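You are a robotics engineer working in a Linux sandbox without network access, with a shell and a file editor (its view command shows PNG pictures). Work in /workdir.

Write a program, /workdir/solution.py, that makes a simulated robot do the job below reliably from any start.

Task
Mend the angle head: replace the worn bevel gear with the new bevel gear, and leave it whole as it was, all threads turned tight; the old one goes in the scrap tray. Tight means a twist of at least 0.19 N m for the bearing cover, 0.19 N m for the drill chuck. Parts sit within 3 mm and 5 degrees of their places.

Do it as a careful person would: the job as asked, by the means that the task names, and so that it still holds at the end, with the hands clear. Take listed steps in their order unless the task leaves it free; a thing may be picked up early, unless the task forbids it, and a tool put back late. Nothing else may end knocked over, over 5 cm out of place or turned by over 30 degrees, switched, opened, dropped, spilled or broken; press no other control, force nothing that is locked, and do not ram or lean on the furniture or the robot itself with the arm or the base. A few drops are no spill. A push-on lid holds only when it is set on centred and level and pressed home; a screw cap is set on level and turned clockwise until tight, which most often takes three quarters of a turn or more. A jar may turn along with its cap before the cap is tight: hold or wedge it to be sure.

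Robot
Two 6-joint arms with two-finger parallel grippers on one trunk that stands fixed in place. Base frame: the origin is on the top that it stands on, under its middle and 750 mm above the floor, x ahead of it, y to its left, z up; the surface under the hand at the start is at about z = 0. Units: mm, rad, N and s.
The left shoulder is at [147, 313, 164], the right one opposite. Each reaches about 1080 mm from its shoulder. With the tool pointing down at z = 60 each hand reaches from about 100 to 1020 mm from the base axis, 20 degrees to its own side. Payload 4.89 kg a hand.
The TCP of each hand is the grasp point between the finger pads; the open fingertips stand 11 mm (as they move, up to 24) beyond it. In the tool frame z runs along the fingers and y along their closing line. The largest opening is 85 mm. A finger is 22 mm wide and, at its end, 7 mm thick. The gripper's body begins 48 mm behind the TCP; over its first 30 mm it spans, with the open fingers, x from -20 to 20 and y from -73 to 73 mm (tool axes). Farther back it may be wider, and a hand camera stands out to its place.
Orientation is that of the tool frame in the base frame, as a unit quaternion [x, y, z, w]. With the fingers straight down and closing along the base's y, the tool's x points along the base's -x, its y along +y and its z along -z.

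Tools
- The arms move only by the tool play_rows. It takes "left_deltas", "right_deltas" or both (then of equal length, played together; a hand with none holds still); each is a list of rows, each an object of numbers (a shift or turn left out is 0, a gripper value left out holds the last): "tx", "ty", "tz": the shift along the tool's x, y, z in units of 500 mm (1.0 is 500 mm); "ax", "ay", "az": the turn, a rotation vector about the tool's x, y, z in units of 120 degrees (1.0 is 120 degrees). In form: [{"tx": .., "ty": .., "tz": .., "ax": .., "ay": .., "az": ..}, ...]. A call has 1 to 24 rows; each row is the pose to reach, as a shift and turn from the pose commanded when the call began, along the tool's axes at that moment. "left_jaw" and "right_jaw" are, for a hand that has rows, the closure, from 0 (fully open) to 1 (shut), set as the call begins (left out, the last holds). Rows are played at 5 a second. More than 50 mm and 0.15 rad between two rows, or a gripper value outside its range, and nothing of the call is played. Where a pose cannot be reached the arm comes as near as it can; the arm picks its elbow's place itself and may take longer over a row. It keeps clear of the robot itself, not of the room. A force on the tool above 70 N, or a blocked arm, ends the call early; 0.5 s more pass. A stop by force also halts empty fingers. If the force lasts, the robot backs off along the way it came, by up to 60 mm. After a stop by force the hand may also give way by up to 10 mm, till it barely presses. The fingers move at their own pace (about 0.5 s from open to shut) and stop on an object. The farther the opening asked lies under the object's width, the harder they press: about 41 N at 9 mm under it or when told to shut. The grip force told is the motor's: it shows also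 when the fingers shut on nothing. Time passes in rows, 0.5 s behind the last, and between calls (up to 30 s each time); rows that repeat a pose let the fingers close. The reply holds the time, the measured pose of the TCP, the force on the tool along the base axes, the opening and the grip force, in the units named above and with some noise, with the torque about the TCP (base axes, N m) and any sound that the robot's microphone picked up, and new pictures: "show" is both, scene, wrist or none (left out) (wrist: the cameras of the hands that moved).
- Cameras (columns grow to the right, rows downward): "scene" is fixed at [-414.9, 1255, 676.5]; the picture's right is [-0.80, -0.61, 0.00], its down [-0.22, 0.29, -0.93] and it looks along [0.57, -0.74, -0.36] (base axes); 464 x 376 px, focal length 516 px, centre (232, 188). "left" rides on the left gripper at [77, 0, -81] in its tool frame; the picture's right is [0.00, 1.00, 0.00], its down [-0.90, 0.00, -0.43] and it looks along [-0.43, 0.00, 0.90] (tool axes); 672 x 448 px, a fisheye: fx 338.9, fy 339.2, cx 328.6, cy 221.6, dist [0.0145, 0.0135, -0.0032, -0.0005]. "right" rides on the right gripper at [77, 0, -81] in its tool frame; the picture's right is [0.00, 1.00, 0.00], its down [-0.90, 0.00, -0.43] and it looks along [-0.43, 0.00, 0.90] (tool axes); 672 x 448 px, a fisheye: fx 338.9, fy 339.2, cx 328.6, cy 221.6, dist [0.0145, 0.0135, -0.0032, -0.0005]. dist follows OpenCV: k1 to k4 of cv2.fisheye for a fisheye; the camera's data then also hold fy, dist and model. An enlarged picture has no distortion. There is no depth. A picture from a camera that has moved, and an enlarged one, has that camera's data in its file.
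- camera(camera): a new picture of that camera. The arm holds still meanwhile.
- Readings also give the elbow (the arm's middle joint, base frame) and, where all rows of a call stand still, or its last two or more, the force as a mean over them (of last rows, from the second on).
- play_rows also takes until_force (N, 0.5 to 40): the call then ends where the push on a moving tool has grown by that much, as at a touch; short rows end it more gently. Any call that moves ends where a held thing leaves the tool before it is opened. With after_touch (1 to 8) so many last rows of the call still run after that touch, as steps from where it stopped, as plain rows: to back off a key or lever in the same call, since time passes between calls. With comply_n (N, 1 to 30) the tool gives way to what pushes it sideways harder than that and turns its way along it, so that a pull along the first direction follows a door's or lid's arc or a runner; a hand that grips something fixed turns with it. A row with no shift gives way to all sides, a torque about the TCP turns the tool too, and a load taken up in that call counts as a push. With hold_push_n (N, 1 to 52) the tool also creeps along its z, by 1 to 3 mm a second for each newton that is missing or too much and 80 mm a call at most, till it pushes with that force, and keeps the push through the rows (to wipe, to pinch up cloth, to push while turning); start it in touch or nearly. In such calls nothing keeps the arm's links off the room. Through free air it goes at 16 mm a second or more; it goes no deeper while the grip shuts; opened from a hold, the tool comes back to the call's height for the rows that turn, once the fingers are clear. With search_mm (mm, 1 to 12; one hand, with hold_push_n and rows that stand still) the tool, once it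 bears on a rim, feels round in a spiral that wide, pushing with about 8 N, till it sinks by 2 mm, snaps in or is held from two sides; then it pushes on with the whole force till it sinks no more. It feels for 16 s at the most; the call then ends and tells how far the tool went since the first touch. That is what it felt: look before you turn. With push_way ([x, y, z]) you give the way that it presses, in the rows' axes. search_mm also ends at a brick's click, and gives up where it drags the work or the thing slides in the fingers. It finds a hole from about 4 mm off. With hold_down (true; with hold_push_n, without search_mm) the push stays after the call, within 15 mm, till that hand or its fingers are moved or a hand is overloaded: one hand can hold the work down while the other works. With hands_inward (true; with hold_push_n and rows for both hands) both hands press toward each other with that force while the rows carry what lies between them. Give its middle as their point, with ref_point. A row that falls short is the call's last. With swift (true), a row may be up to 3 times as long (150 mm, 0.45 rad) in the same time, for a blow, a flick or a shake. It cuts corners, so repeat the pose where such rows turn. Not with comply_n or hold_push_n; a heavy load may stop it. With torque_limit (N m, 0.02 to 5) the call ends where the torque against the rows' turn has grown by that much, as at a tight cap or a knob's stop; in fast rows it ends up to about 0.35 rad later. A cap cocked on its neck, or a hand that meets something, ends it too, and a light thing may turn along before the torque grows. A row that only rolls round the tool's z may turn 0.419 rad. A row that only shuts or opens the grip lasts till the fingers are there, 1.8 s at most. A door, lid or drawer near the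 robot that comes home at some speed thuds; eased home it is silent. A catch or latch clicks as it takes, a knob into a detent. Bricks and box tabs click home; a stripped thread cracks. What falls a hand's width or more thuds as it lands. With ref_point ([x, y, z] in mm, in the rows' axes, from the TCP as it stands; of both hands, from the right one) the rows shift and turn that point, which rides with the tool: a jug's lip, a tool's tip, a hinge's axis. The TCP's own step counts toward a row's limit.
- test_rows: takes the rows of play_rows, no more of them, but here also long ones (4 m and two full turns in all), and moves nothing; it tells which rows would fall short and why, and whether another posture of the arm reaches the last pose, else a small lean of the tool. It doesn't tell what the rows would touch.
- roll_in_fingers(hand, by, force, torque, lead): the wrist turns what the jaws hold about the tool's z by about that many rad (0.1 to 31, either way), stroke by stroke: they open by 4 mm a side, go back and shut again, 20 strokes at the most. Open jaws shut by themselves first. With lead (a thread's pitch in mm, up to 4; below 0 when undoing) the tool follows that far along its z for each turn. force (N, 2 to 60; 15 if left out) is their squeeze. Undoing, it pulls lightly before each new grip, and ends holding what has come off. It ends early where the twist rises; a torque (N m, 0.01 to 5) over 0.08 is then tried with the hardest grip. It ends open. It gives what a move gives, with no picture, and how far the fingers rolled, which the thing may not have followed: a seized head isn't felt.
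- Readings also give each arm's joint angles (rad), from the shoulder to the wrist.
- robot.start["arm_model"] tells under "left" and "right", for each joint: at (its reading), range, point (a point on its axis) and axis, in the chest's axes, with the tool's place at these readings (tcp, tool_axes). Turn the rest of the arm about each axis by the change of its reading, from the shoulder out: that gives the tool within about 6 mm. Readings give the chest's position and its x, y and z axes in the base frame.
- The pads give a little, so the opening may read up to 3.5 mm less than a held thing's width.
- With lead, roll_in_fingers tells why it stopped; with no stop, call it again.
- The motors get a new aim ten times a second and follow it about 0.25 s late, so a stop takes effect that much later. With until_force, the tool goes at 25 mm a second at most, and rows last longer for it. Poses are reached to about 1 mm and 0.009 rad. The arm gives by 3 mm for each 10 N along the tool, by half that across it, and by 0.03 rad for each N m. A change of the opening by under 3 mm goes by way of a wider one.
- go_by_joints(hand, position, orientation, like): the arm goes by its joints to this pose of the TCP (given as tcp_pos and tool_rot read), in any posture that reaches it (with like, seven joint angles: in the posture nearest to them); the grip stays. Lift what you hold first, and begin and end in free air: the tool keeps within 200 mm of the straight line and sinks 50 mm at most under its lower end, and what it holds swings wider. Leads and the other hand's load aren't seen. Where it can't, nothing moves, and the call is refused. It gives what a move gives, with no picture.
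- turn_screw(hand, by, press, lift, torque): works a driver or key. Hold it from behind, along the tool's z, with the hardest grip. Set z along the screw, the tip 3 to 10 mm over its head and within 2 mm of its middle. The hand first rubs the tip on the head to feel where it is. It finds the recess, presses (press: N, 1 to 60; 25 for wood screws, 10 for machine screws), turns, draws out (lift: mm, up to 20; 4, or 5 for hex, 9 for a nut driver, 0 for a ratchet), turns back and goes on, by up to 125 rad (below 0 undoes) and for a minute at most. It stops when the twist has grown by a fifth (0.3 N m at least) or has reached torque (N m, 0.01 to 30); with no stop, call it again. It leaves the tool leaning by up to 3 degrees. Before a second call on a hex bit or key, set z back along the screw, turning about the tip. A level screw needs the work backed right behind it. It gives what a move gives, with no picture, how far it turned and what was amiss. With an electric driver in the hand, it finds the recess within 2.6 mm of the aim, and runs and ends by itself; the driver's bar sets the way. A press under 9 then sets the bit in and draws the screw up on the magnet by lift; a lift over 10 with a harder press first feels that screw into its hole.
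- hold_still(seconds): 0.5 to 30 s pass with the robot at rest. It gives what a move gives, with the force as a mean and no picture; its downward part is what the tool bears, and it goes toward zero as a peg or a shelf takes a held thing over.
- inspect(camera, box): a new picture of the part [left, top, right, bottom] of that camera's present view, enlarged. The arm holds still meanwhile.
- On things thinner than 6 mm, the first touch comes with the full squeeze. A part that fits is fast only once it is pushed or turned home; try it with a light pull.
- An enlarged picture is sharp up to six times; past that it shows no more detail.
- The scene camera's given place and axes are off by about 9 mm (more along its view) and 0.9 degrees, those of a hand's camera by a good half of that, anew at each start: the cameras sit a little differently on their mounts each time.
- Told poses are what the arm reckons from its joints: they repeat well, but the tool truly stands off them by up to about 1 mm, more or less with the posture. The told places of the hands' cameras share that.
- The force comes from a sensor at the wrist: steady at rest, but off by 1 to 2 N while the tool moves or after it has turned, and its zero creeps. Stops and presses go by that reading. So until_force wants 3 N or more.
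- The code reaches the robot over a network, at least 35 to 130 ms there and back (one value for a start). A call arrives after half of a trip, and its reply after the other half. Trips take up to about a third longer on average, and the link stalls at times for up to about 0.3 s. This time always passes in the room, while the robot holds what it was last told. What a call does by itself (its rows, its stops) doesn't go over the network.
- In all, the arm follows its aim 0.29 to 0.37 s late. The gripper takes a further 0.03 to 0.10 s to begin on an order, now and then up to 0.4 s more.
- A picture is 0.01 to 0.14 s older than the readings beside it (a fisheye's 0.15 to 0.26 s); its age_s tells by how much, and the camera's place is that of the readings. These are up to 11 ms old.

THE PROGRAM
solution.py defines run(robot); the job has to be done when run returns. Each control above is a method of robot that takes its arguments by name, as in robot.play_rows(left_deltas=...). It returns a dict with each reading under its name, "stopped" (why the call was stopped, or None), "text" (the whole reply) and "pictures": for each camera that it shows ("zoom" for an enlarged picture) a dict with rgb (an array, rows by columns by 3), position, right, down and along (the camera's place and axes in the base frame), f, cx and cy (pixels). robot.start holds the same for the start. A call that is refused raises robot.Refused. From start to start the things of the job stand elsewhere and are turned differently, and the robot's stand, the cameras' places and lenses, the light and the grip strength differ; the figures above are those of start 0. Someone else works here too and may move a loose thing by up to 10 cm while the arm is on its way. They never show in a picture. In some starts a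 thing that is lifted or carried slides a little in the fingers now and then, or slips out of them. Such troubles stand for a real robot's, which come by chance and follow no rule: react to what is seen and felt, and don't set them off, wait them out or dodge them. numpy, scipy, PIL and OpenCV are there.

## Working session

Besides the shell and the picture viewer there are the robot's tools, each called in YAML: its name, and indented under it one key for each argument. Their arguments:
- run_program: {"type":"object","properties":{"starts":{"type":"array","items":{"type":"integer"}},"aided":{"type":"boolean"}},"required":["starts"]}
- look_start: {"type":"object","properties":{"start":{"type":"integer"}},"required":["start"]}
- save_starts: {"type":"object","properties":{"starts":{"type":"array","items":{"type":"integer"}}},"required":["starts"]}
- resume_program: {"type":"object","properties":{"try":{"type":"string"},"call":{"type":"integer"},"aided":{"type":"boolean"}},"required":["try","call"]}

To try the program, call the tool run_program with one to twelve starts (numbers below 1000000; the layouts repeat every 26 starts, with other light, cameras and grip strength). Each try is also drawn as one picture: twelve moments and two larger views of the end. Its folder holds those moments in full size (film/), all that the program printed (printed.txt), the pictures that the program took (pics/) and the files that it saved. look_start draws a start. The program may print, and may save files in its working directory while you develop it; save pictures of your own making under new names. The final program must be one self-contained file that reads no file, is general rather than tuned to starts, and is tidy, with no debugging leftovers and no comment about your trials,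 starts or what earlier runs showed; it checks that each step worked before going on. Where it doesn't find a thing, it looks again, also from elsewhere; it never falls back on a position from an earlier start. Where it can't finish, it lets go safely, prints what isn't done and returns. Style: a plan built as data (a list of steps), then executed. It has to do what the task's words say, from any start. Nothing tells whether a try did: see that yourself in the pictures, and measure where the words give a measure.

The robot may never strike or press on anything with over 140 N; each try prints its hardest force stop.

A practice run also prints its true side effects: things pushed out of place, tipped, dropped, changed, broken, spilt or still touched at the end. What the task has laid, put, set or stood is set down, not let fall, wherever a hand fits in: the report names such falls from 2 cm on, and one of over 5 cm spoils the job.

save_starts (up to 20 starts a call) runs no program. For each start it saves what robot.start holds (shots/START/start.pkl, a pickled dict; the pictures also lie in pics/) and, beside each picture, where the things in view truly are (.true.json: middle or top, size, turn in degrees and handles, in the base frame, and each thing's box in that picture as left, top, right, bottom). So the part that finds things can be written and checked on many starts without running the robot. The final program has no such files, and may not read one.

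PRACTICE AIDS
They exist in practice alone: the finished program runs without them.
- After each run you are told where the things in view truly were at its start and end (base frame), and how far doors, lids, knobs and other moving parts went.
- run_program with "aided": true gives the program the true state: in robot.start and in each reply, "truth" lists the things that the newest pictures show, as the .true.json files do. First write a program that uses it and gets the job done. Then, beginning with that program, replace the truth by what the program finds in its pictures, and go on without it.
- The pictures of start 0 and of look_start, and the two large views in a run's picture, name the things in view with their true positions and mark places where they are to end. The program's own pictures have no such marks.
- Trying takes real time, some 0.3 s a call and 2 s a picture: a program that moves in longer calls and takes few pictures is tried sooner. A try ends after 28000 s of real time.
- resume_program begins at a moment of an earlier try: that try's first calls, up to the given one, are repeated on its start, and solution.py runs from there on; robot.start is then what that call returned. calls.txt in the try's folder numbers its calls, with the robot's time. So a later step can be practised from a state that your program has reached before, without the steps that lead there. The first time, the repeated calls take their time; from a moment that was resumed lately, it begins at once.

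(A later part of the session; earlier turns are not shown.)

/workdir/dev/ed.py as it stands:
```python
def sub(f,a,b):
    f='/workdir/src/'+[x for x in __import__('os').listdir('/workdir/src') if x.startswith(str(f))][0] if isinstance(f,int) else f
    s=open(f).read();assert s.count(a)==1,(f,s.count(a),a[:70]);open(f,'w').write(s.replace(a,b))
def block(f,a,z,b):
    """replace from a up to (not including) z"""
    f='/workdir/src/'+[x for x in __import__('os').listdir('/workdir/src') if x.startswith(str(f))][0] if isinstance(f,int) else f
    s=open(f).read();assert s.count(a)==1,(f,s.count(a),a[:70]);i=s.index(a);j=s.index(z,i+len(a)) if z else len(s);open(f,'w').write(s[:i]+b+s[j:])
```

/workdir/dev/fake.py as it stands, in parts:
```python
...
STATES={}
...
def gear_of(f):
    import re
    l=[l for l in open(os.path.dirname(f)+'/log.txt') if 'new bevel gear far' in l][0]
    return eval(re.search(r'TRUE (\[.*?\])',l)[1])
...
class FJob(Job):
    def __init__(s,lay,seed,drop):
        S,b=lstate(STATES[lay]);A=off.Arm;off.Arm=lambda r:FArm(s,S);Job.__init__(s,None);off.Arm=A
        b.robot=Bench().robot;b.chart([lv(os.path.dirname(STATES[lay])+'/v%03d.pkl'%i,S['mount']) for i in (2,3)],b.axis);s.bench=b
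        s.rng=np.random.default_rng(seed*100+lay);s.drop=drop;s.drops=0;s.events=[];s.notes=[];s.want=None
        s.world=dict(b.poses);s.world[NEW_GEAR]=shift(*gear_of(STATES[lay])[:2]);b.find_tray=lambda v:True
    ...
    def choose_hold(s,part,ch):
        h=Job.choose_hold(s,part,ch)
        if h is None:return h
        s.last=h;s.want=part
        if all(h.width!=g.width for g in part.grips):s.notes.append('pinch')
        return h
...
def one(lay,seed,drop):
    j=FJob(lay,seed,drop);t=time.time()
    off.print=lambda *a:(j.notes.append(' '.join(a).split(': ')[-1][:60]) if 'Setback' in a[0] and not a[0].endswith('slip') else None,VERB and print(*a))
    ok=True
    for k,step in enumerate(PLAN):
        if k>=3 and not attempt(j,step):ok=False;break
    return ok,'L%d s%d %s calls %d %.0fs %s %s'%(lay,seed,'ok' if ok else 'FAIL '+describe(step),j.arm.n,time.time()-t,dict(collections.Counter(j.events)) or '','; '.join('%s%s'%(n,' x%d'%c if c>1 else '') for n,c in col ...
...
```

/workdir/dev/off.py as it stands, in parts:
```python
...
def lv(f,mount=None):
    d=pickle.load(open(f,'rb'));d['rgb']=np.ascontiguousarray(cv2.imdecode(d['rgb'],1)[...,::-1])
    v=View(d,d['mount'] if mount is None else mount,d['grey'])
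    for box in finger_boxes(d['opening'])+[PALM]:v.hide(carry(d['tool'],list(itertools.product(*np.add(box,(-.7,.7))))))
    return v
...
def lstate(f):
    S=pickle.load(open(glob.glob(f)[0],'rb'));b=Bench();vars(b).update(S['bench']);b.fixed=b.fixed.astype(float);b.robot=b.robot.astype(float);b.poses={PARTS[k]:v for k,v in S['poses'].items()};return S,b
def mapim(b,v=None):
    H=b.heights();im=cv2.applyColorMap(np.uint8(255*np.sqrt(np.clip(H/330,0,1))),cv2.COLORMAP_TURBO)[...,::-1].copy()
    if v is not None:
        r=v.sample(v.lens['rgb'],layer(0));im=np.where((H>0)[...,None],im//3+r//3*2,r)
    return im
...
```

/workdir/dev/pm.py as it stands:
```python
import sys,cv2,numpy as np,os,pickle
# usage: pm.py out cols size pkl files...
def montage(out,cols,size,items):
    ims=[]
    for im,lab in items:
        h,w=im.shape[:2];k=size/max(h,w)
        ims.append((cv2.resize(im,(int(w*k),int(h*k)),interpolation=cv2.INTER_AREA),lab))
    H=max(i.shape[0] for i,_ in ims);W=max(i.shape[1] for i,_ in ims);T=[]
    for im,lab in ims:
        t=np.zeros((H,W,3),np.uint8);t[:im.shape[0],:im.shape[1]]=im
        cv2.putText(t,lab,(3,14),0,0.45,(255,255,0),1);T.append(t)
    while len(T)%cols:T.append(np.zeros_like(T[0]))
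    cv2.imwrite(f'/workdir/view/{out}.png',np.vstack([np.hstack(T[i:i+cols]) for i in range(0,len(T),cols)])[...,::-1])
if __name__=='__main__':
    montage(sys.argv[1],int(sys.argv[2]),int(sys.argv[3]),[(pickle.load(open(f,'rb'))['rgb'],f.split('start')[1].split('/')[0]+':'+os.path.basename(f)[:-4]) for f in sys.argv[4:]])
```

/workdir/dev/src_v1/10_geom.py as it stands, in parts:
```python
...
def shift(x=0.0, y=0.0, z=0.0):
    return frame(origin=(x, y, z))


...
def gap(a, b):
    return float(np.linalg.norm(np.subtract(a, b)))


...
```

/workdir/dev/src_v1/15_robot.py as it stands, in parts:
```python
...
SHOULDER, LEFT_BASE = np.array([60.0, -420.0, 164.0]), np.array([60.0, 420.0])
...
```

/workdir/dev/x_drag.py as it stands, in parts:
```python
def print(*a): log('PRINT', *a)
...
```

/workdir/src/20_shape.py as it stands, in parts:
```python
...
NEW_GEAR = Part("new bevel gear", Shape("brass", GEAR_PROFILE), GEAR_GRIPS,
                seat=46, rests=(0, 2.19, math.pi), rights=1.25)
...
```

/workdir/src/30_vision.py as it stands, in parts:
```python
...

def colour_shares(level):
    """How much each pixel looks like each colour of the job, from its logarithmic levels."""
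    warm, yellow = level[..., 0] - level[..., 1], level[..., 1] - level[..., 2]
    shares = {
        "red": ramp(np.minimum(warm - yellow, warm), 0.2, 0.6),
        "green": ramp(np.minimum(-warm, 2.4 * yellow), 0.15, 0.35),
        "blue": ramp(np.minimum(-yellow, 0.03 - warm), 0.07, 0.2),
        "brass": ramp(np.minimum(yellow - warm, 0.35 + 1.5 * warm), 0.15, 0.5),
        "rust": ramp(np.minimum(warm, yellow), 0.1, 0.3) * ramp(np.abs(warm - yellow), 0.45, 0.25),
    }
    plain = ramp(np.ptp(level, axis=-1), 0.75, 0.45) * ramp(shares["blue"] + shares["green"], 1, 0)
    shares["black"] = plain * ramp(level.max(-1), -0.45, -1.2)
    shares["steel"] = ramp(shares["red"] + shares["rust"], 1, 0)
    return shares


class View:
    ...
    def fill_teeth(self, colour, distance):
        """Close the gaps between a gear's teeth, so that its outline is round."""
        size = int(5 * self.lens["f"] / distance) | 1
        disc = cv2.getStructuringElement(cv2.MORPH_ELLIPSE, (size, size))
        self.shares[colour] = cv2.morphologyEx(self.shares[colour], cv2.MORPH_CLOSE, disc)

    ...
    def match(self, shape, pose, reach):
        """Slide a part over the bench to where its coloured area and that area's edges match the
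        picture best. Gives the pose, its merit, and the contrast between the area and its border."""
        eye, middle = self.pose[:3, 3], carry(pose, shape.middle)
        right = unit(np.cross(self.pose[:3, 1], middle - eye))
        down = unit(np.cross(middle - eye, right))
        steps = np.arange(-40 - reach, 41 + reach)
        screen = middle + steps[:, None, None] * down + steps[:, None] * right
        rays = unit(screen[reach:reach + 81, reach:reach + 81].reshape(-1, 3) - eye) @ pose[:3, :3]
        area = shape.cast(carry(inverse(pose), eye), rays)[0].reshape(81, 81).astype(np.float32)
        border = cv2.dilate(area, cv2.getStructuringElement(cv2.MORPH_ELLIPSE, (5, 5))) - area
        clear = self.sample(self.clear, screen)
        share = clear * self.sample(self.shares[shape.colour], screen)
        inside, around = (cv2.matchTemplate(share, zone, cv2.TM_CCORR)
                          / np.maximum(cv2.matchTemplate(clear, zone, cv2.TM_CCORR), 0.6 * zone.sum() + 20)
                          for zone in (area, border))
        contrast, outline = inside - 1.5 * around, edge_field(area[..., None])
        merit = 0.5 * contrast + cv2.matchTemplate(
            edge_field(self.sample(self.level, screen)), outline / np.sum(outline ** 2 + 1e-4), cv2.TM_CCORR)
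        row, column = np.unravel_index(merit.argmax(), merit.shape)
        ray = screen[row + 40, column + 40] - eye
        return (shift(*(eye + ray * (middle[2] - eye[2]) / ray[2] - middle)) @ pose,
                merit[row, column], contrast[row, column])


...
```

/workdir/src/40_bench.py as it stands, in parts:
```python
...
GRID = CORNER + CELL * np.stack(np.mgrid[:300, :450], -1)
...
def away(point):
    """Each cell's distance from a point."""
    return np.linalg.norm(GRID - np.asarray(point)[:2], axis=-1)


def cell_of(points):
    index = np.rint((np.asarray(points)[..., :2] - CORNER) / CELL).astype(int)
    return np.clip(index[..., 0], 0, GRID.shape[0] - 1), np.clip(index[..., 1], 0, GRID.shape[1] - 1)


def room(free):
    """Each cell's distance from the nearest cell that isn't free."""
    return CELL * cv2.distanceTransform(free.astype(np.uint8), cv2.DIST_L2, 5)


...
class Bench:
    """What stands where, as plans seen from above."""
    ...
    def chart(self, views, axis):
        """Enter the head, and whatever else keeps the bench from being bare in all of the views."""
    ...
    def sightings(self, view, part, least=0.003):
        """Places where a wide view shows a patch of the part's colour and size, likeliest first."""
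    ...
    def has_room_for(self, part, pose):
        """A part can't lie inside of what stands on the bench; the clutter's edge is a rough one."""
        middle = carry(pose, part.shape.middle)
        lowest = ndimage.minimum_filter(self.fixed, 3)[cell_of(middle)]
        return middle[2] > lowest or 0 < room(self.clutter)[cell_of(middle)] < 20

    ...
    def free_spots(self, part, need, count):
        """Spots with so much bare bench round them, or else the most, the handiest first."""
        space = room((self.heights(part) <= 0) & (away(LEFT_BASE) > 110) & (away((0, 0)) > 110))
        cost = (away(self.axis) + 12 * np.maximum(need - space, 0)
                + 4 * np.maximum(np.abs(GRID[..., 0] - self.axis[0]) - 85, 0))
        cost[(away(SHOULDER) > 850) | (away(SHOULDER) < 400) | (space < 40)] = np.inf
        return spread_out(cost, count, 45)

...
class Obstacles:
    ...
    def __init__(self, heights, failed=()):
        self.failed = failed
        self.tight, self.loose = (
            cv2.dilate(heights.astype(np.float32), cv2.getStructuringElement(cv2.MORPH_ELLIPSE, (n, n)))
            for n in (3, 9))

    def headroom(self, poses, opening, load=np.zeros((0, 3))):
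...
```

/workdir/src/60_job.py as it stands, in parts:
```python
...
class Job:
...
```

View /workdir/view/a.png

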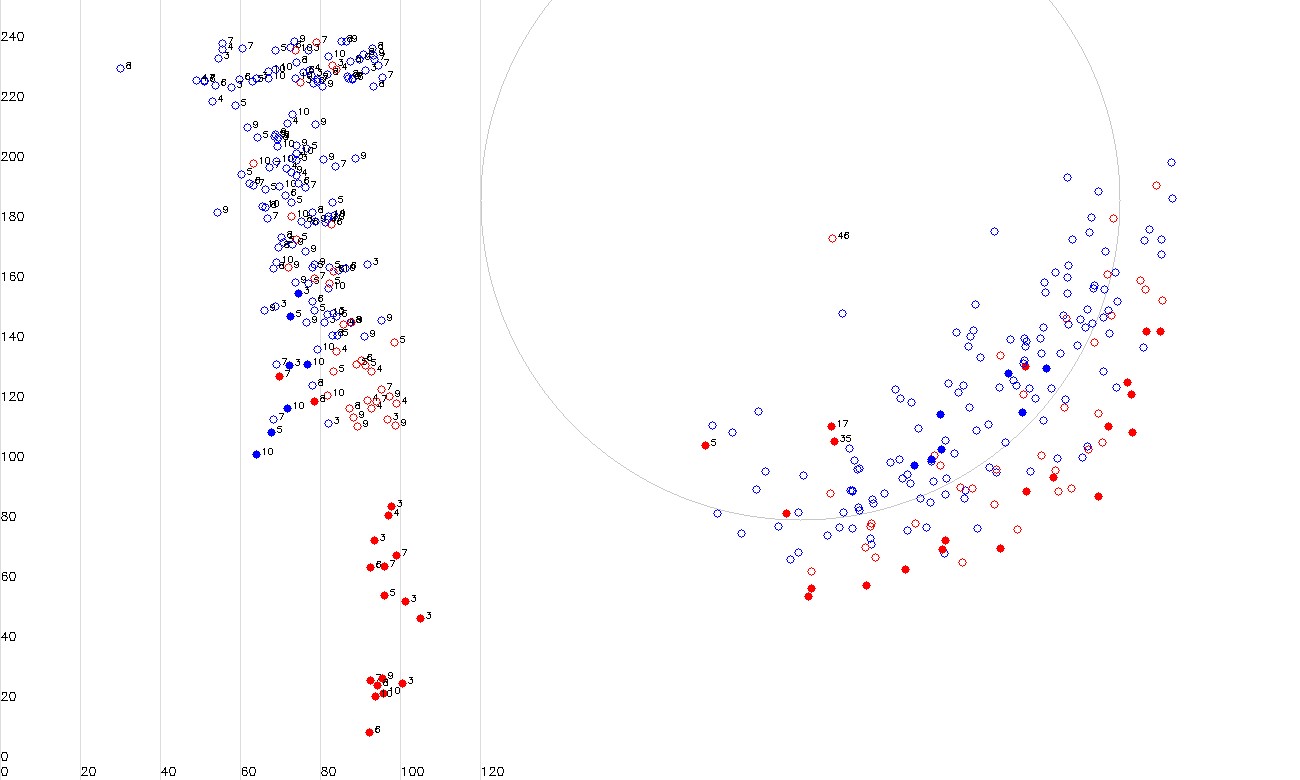

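```bash
cd /workdir; python3 - <<'E'
import sys; sys.path.insert(0,'dev')
from ed import *
sub(40,'''        self.failed = failed
        self.tight, self.loose = (
            cv2.dilate(heights.astype(np.float32), cv2.getStructuringElement(cv2.MORPH_ELLIPSE, (n, n)))
            for n in (3, 9))
''','''        self.failed = failed
        barred = 98 * (away(LEFT_BASE) < 95)     # the controller keeps the hand out of here
        heights = np.maximum(heights, barred).astype(np.float32)
        self.tight, self.loose = cv2.dilate(heights, disc(3)), cv2.dilate(heights, disc(9))
''')
sub(30,'''def colour_shares(level):''','''def disc(size):
    return cv2.getStructuringElement(cv2.MORPH_ELLIPSE, (size, size))


def colour_shares(level):''')
sub(30,'''        disc = cv2.getStructuringElement(cv2.MORPH_ELLIPSE, (size, size))
''','')
sub(30,"cv2.MORPH_CLOSE, disc)","cv2.MORPH_CLOSE, disc(size))")
sub(30,"cv2.dilate(area, cv2.getStructuringElement(cv2.MORPH_ELLIPSE, (5, 5)))","cv2.dilate(area, disc(5))")
sub(40,"np.abs(GRID[..., 0] - self.axis[0]) - 85, 0))","np.abs(GRID[..., 0] - self.axis[0] - 25) - 65, 0))")
sub('/workdir/dev/fake.py',"b.robot=Bench().robot;","b.robot=Bench().robot;b.poses[NEW_GEAR]=shift(*gear_of(STATES[lay])[:2]);")
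sub('/workdir/dev/fake.py',"if k>=3 and not","if k>=4 and not")
E
cat > dev/tgear.py <<'E'
"""on every saved survey: can the new gear be taken straight to the spindle, and how near does clutter come?"""
import os; os.environ['OPENBLAS_NUM_THREADS']='1'
import sys; sys.path.insert(0,'/workdir/dev')
from off import *
import multiprocessing as mp
cv2.setNumThreads(1)
def go(f):
    d=os.path.dirname(f);S,b=lstate(f);b.robot=Bench().robot;vs=[v for v in (lv(d+'/v%03d.pkl'%i,S['mount']) for i in (2,3,4)) if 'dist' in v.lens]
    t=vs[-1].lens['truth'].get('new bevel gear')
    if not t:return None
    c=t['centre'];b.chart(vs,b.axis);v=lv(d+'/v008.pkl');s=b.sightings(v,NEW_GEAR)[:4] if 'dist' in v.lens else [c[:2]]
    seen=any(gap(x,c[:2])<20 for x in s) and b.has_room_for(NEW_GEAR,shift(*c[:2]));first=room(~b.clutter)[cell_of(c)]
    b.poses={NEW_GEAR:shift(*c[:2])};b.chart(vs,b.axis);j=Job.__new__(Job);j.bench=b;j.failed=[]
    h=j.choose_hold(NEW_GEAR,[[shift(*b.axis,46)]]);R=room(~b.clutter)
    return float(first),float(R[cell_of(c)]),float(R[b.tray].min()),float(R[cell_of(b.axis)]),bool(seen),bool(h and gap(h.goal[:2,3],b.axis)<5),d[5:],mapim(b,vs[1])
if __name__=='__main__':
    R=[r for r in mp.Pool(2).map(go,sorted(glob.glob('runs/%s/state03*'%sys.argv[1]))) if r];print(len(R),'bad',[r[:7] for r in R if not(r[4] and r[5])])
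    it=[]
    for k in range(4):
        R.sort(key=lambda r:r[k]);print([(round(r[k]),r[6]) for r in R[:6]]);it+=[(r[7],r[6]) for r in R[:2]]
    montage('a',4,450,it)
E
time python3 dev/tgear.py '0[12][0-9]_*'
```

```text
107 bad [(24.0, 48.0, 176.36279296875, 192.0, False, True, '017_start271'), (21.0, 48.0, 183.0, 186.0, False, True, '021_start323')]
[(21, '021_start323'), (24, '015_start271'), (24, '017_start271'), (24, '019_start271'), (99, '014_start15'), (99, '017_start15')]
[(48, '021_start323'), (48, '015_start271'), (48, '017_start271'), (48, '019_start271'), (99, '014_start15'), (99, '017_start15')]
[(25, '015_start266'), (25, '017_start266'), (25, '025_start344'), (26, '023_start266'), (29, '024_start266'), (48, '020_start318')]
[(136, '014_start15'), (137, '017_start15'), (141, '015_start274'), (141, '018_start274'), (141, '019_start274'), (142, '023_start260')]
real	0m48.914s
user	1m30.646s
sys	0m1.638s
```

View /workdir/view/a.png

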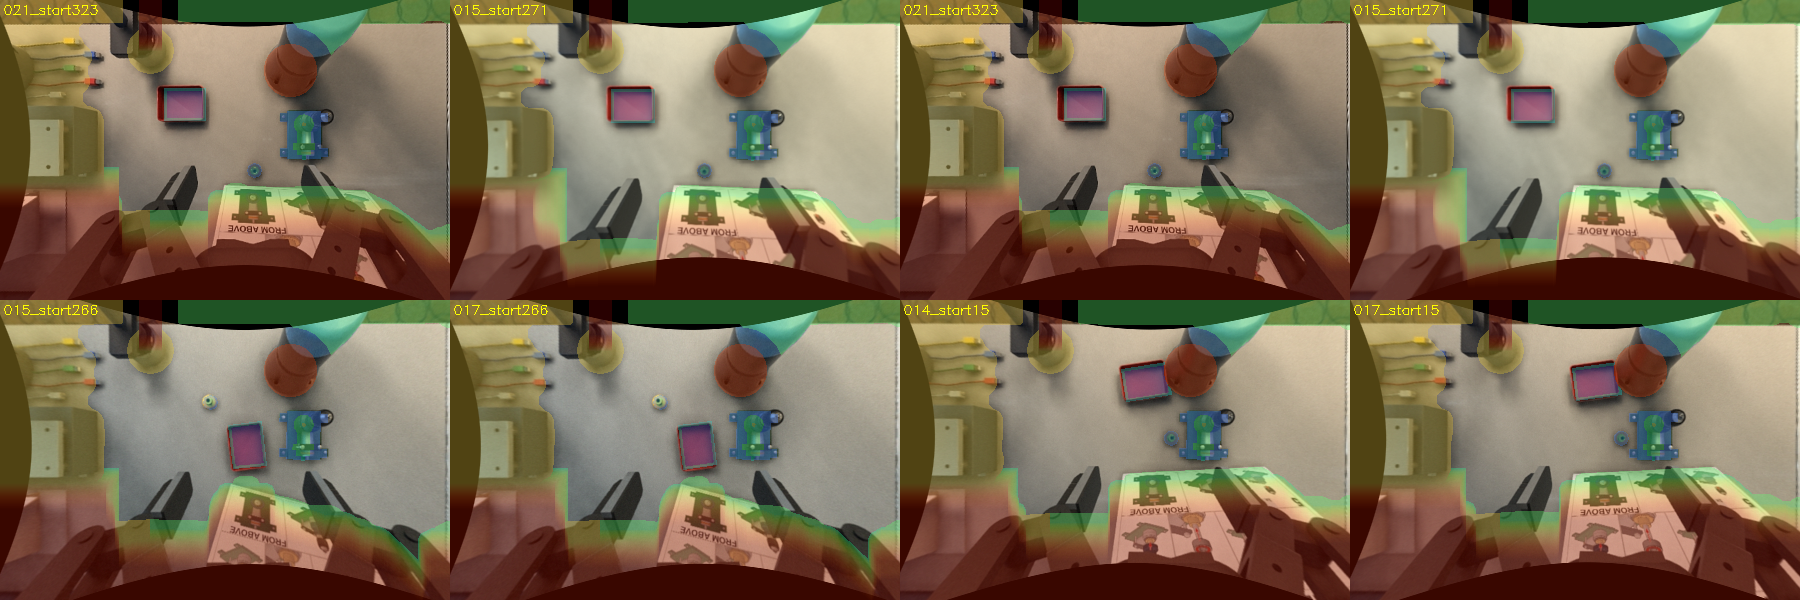

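```bash
cd /workdir && ls && ls src dev && wc -l src/* && cat dev/build.sh
```

```text
dev
pics
runs
shots
solution.py
src
start0
view
dev:
build.sh
c1.py
drags.py
drops.py
e1.py
e2.py
e3.py
e4.py
e5.py
e6.py
ed.py
fake.py
harness.py
last.py
lib0.py
mont.py
off.py
pm.py
pr.sh
rect.py
solution_v1_clean.txt
src_v1
survey.py
t1.py
t2.py
t3.py
t4.py
tchart.py
tgear.py
thead.py
thold.py
tlay.py
tloc.py
tsight.py
util.py
x_drag.py
x_drop.py
x_few.py
x_lay.py
x_probe.py
x_short.py

src:
10_geom.py
15_robot.py
20_shape.py
30_vision.py
40_bench.py
50_arm.py
55_turn.py
60_job.py
70_plan.py
   75 src/10_geom.py
  103 src/15_robot.py
  130 src/20_shape.py
  258 src/30_vision.py
  337 src/40_bench.py
  151 src/50_arm.py
   82 src/55_turn.py
  499 src/60_job.py
   50 src/70_plan.py
 1685 total
#!/bin/bash
# build.sh [extra files]: solution + harness + extras;  build.sh clean: the solution alone
cd /workdir
if [ "$1" = clean ]; then cat src/*.py > solution.py; else cat src/*.py dev/harness.py "$@" > solution.py; fi
python3 -m py_compile solution.py && wc -l solution.py; rm -rf __pycache__
```

```bash
cd /workdir && cat src/10_geom* src/15_robot* src/20_shape*
```

```text
"""Mend the angle head: swap the worn bevel gear for the new one and close the head again.

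The left arm is folded out of the way and the right arm does the work. Its hand camera finds
the parts by colour and measures them by fitting their outlines. The job is the list PLAN at
the end of this file; every step checks its own result and is tried again after a setback.
"""
import functools
import itertools
import math
from dataclasses import dataclass

import cv2
import numpy as np
from scipy import ndimage
from scipy.spatial.transform import Rotation


class Setback(Exception):
    """A step went wrong in a way that a fresh look and another go may mend."""


# ---------------------------------------------------------------------------- poses (4 x 4, mm)

def frame(axes=np.eye(3), origin=(0, 0, 0)):
    pose = np.eye(4)
    pose[:3, :3], pose[:3, 3] = axes, origin
    return pose


def shift(x=0.0, y=0.0, z=0.0):
    return frame(origin=(x, y, z))


def turn(x=0.0, y=0.0, z=0.0):
    return frame(cv2.Rodrigues(np.array([x, y, z], float))[0])


def nudge(six):
    return shift(*six[:3]) @ turn(*six[3:])


def inverse(pose):
    return frame(pose[:3, :3].T, -pose[:3, 3] @ pose[:3, :3])


def carry(pose, points):
    return np.asarray(points, float) @ pose[:3, :3].T + pose[:3, 3]


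def about(point, motion):
    """The motion, made round a point instead of round the origin."""
    return shift(*point) @ motion @ shift(*-np.asarray(point, float))


def rotvec(pose):
    return Rotation.from_matrix(pose[:3, :3]).as_rotvec()


def lean(pose):
    """Angle between the pose's z and straight up."""
    return math.acos(np.clip(pose[2, 2], -1, 1))


def gap(a, b):
    return float(np.linalg.norm(np.subtract(a, b)))


def unit(vectors):
    return vectors / (np.linalg.norm(vectors, axis=-1, keepdims=True) + 1e-12)


def wrap(angle):
    return (angle + math.pi) % math.tau - math.pi


# ---------------------------------------------------------------------------- the right arm's build

UPPER_ARM, FOREARM, SIDESTEP, WRIST_LINK, HAND_LENGTH = 425, 392, 133, 100, 242
SHOULDER, LEFT_BASE = np.array([60.0, -420.0, 164.0]), np.array([60.0, 420.0])
FULL_STRETCH, EASY_STRETCH, FULL_ROLL = 814, 802, 2.95
PAD = 11                         # half the width of a finger
PALM = ((-20, 20), (-63, 63), (-90, -48))
GRIPPER_BODY = ((-38, 38), (-40, 40), (-200, -75))
CAMERA_BODY = ((38, 98), (-23, 23), (-120, -72))


def stance(point, heading, tilt):
    """The hand pointing down with its camera toward the heading, then leant to that side."""
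    return shift(*point) @ turn(z=heading) @ turn(x=math.pi) @ turn(y=-tilt)


def fingertip(opening):
    """How far the fingertips stand beyond the TCP."""
    return float(np.interp(opening, [0, 21, 30, 42, 56, 70, 85], [24, 23.8, 23.3, 22, 19.6, 16, 11]))


def finger_boxes(opening):
    """Ranges along the tool's x, y and z of boxes that hold the fingers."""
    tip, half = fingertip(opening), opening / 2
    one = [((-PAD, PAD), (half, half + 8), (tip - 38, tip)),
           ((-PAD, PAD), (half + 7, half + 14), (tip - 45, tip - 16)),
           ((-19, 19), (half + 3, half + 31), (tip - 75, tip - 42))]
    return one + [(x, (-y[1], -y[0]), z) for x, y, z in one]


@functools.lru_cache
def hand_skin(opening):
    """Points all over the fingers, the gripper's body and the camera, in the tool's frame."""
    boxes = finger_boxes(opening) + [PALM, GRIPPER_BODY, CAMERA_BODY]
    points = []
    for box in boxes:
        spacing = 9 if box[2][1] > -60 else 16
        axes = [np.linspace(a, b, 1 + math.ceil((b - a) / spacing)) for a, b in box]
        grid = np.array(list(itertools.product(*axes)))
        points.append(grid[(grid[..., None] == np.array(box)).any((1, 2))])
    return np.vstack(points)


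class Posture:
    """Where the arm's joints are for given TCP points and finger directions (any number)."""

    def __init__(self, point, along):
        self.knuckle = point - HAND_LENGTH * along
        x, y, _ = (self.knuckle - SHOULDER).T
        swing = np.arctan2(y, x) - np.arcsin(np.minimum(SIDESTEP / np.hypot(x, y), 1))
        self.side = np.stack([-np.sin(swing), np.cos(swing), 0 * swing], -1)
        self.link = unit(np.cross(self.side, along))
        self.across = np.cross(along, self.link)
        self.wrist = self.knuckle + WRIST_LINK * self.link - SIDESTEP * self.side
        self.stretch = np.linalg.norm(self.wrist - SHOULDER, axis=-1)

    @classmethod
    def of(cls, poses):
        posture = cls(poses[..., :3, 3], poses[..., :3, 2])
        posture.roll = np.arctan2(np.sum(poses[..., :3, 0] * posture.across, -1),
                                  np.sum(poses[..., :3, 0] * posture.link, -1))
        posture.possible = ((posture.stretch < FULL_STRETCH) & (posture.stretch > 250)
                            & (np.abs(posture.roll) < FULL_ROLL)
                            & (np.abs(np.sum(poses[..., :3, 2] * posture.side, -1)) < 0.8))
        return posture

    def skin(self):
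        """Points on the undersides of the wrist, the forearm and the elbow."""
        line, stretch = unit(self.wrist - SHOULDER), self.stretch[:, None]
        ahead = (stretch ** 2 + UPPER_ARM ** 2 - FOREARM ** 2) / (2 * stretch)
        elbow = (SHOULDER + ahead * line
                 + np.sqrt(np.maximum(UPPER_ARM ** 2 - ahead ** 2, 0)) * np.cross(line, self.side))
        balls = [self.knuckle, self.knuckle + WRIST_LINK * self.link, self.wrist + 65 * self.side,
                 elbow + 150 * self.side] + list(np.linspace(self.wrist, elbow, 6))
        ball = 58 * unit(np.array(list(itertools.product((-1, 0, 1), (-1, 0, 1), (-1, 0)))))
        return (np.stack(balls, 1)[:, :, None] + ball).reshape(len(elbow), -1, 3)


def eased(pose):
    """The pose, leant about its TCP just so far that the arm reaches it with ease."""
    for _ in range(45):
        posture = Posture.of(pose)
        if posture.stretch < EASY_STRETCH:
            break
        pose = about(pose[:3, 3], turn(*-0.02 * posture.side)) @ pose
    return pose


def between(start, end, stride, swing=0.125):
    """Poses from start (left out) to end, in a straight line and within the last joint's range."""
    first, last = Posture.of(start).roll, Posture.of(end).roll
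    count = max(1, math.ceil(gap(start[:3, 3], end[:3, 3]) / stride), int(abs(last - first) / swing))
    while True:
        poses = np.linspace(start, end, count + 1)
        along, roll = unit(poses[:, :3, 2]), np.linspace(first, last, count + 1)[:, None]
        posture = Posture(poses[:, :3, 3], along)
        camera_side = np.cos(roll) * posture.link + np.sin(roll) * posture.across
        poses[:, :3, :3] = np.stack([camera_side, np.cross(along, camera_side), along], -1)
        if np.linalg.norm(np.diff(poses[:, :3, :3], axis=0), axis=(1, 2)).max() < swing * math.sqrt(2):
            return poses[1:]
        count += 1


# ---------------------------------------------------------------------------- the parts

class Shape:
    """A solid of revolution. Each (radius, height, coloured) ends one band of its surface."""

    def __init__(self, colour, profile):
        self.colour = colour
        self.r, self.z, coloured = np.array(profile, float).T
        self.z = self.z + 1e-3 * np.arange(len(self.z))
        self.coloured = coloured[1:] > 0
        self.radius, self.height = self.r.max(), self.z.max()
        self.middle = np.array([0, 0, self.height / 2])
        self.skin = self.rings(self.r, self.z, 16)[0]
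        knots = np.arange(0, len(self.r) - 0.9, 0.25), np.arange(len(self.r))
        self.fine_skin = self.rings(np.interp(*knots, self.r), np.interp(*knots, self.z), 48)[0]
        self.bands = np.array([self.skin[i:i + 32] for i in range(0, len(self.skin) - 16, 16)])

    @staticmethod
    def rings(radii, heights, count):
        """Points and tangents of circles round the axis."""
        angle = np.tile(np.arange(count) * math.tau / count, len(radii))
        r, z = np.repeat(radii, count), np.repeat(heights, count)
        return (np.c_[r * np.cos(angle), r * np.sin(angle), z],
                np.c_[-np.sin(angle), np.cos(angle), 0 * z])

    def cast(self, eye, rays):
        """For unit rays from the eye: whether each meets a coloured band first, and how far off."""
        slope = np.diff(self.r) / np.diff(self.z)
        at_eye = self.r[:-1] + slope * (eye[2] - self.z[:-1])
        dz = rays[:, 2:]
        a = 1 - dz ** 2 * (1 + slope ** 2)
        b = rays[:, :2] @ eye[:2, None] - at_eye * slope * dz
        square = b * b - a * (eye[:2] @ eye[:2] - at_eye ** 2)
        reach = np.full(a.shape, np.inf)
        for sign in (-1, 1):
            t = (-b + sign * np.sqrt(np.abs(square))) / (a + 1e-12)
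            z = eye[2] + t * dz
            hit = (square >= 0) & ((z - self.z[:-1]) * (z - self.z[1:]) <= 0)
            reach = np.minimum(reach, np.where(hit, t, np.inf))
        nearest = reach.min(1)
        return self.coloured[reach.argmin(1)] & np.isfinite(nearest), nearest

    def outline(self, eye):
        """Points that bound the coloured area as the eye sees it, and their outward directions."""
        points, tangents = self.rings(self.r, self.z, 90)
        dr, dz = np.diff(self.r), np.diff(self.z)
        band = np.repeat(np.arange(len(dz)), np.abs(dz).astype(int))
        share = (np.arange(len(band)) * 0.618) % 1
        r, z = self.r[band] + share * dr[band], self.z[band] + share * dz[band]
        cosine = (r + (eye[2] - z) * dr[band] / dz[band]) / (np.hypot(*eye[:2]) + 1e-9)
        for side in (-1, 1):
            angle = math.atan2(eye[1], eye[0]) + side * np.arccos(np.clip(cosine, -1, 1))
            c, s = np.cos(angle), np.sin(angle)
            points = np.r_[points, np.c_[r * c, r * s, z]]
            tangents = np.r_[tangents, np.c_[dr[band] * c, dr[band] * s, dz[band]]]
        sight = points - eye
        across = unit(np.cross(sight, tangents))
        (one, near_one), (other, near_other) = (
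            self.cast(eye, unit(sight + side * across)) for side in (0.06, -0.06))
        in_front = np.minimum(near_one, near_other) > np.linalg.norm(sight, axis=1) - 3
        keep = (one != other) & in_front
        return points[keep], (across * np.where(one, -1, 1)[:, None])[keep]


@dataclass(frozen=True)
class Grip:
    """A way to hold a part across its axis."""
    width: float
    height: float                # where on the axis the pads bear
    bite: float                  # how far the fingertips reach past that point
    floor: float = -math.inf     # the fingers must stay above this height of the part

    @property
    def slants(self):
        return range(-105, 106, 5) if self.floor > 0 else range(-175, 181, 5)

    def hand(self, slant):
        """The hand's pose in the part's frame, with the fingers so many degrees off the axis."""
        slant = math.radians(slant)
        aside = float(np.clip(15 * slant, -5, 5)) if self.floor > 0 else 0.0
        corner = self.bite * math.cos(slant) + (PAD - abs(aside)) * abs(math.sin(slant))
        return (shift(z=max(self.height, self.floor + corner)) @ stance((0, 0, 0), 0, slant)
                @ shift(-aside, 0, self.bite - fingertip(self.width)))


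@dataclass(frozen=True, eq=False)
class Part:
    name: str
    shape: Shape
    grips: tuple                 # the first is the one for work on the spindle
    seat: float                  # height of its foot in the closed head
    rests: tuple                 # the leans at which it can lie
    rights: float                # let go at a lean under this, it settles on its foot
    pitch: float = 0.0
    thread: float = 0.0          # how far it rises till it is off its thread


GEAR_PROFILE = [(5.5, 0, 1), (12.5, 0, 1), (20.4, 7, 1), (20.7, 10, 1), (10.75, 10.5, 1),
                (10.75, 23, 1), (5.5, 23, 1), (5.5, 0, 0)]
CHUCK_PROFILE = [(0, 0, 0), (16, 0, 0), (16, 12.7, 0), (17.9, 13.3, 1), (18.8, 17.2, 1),
                 (18.8, 32.7, 1), (17.9, 35.5, 1), (15.9, 42.2, 1), (12.5, 42.2, 1),
                 (8.2, 50.2, 0), (4.5, 50.2, 0), (4, 54.7, 0), (0, 54.7, 0)]
COVER_PROFILE = [(0, 0, 1), (27.7, 0, 1), (27.85, 13, 1), (19.7, 19.9, 1), (19.85, 39.5, 1),
                 (18.15, 41.5, 1), (5.5, 41.5, 1), (5.5, 1, 0), (0, 1, 0)]
BEARING_PROFILE = [(0, 0, 0), (7.8, 0, 0), (12.4, 0, 1), (15, 0, 0), (15, 12, 0), (12.4, 12.3, 0),
                   (7.8, 12.3, 1), (0, 12, 0)]
BEARING_RIM = Shape("steel", [(0, 0, 0), (15, 0, 0), (15, 12.3, 1), (0, 12.3, 0)])
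GEAR_GRIPS = (Grip(21.5, 16, 4, floor=12.3), Grip(41, 8.5, 6))

CHUCK = Part("drill chuck", Shape("black", CHUCK_PROFILE), (Grip(37, 25, 11), Grip(37, 25, 4)),
             seat=89, rests=(0, math.pi / 2), rights=0.2, pitch=1.0, thread=4.0)
COVER = Part("bearing cover", Shape("blue", COVER_PROFILE),
             (Grip(40, 28, 8, floor=21), Grip(55.5, 7, 10), Grip(40, 34, 4, floor=30)),
             seat=45, rests=(0, 1.86, math.pi), rights=0.6, pitch=1.5, thread=4.4)
BEARING = Part("ball bearing", Shape("red", BEARING_PROFILE),
               (Grip(30, 5, 4, floor=1.8), Grip(30, 9, 2.5, floor=7.2)),
               seat=69, rests=(0, math.pi / 2), rights=0.9)
WORN_GEAR = Part("worn bevel gear", Shape("rust", GEAR_PROFILE), GEAR_GRIPS,
                 seat=46, rests=(0, 2.19, math.pi), rights=1.25)
NEW_GEAR = Part("new bevel gear", Shape("brass", GEAR_PROFILE), GEAR_GRIPS,
                seat=46, rests=(0, 2.19, math.pi), rights=1.25)

SPINDLE_TOP, PLATE_TOP, TRAY_FLOOR, TRAY_RIM = 100, 10, 4, 28
HEAD_DRUMS = [(30, 52), (6, SPINDLE_TOP)]                  # radius, top
HEAD_BLOCKS = [(-41, 105, 51, PLATE_TOP),                  # back, front, half width, top
               (-34, -7, 73, 8), (72, 99, 73, 8),          # the plate's lugs
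               (0, 93, 20, 48), (0, 108, 5, 33),           # the neck and its shaft
               (57, 76, 32, 56)]                           # the clamp
```

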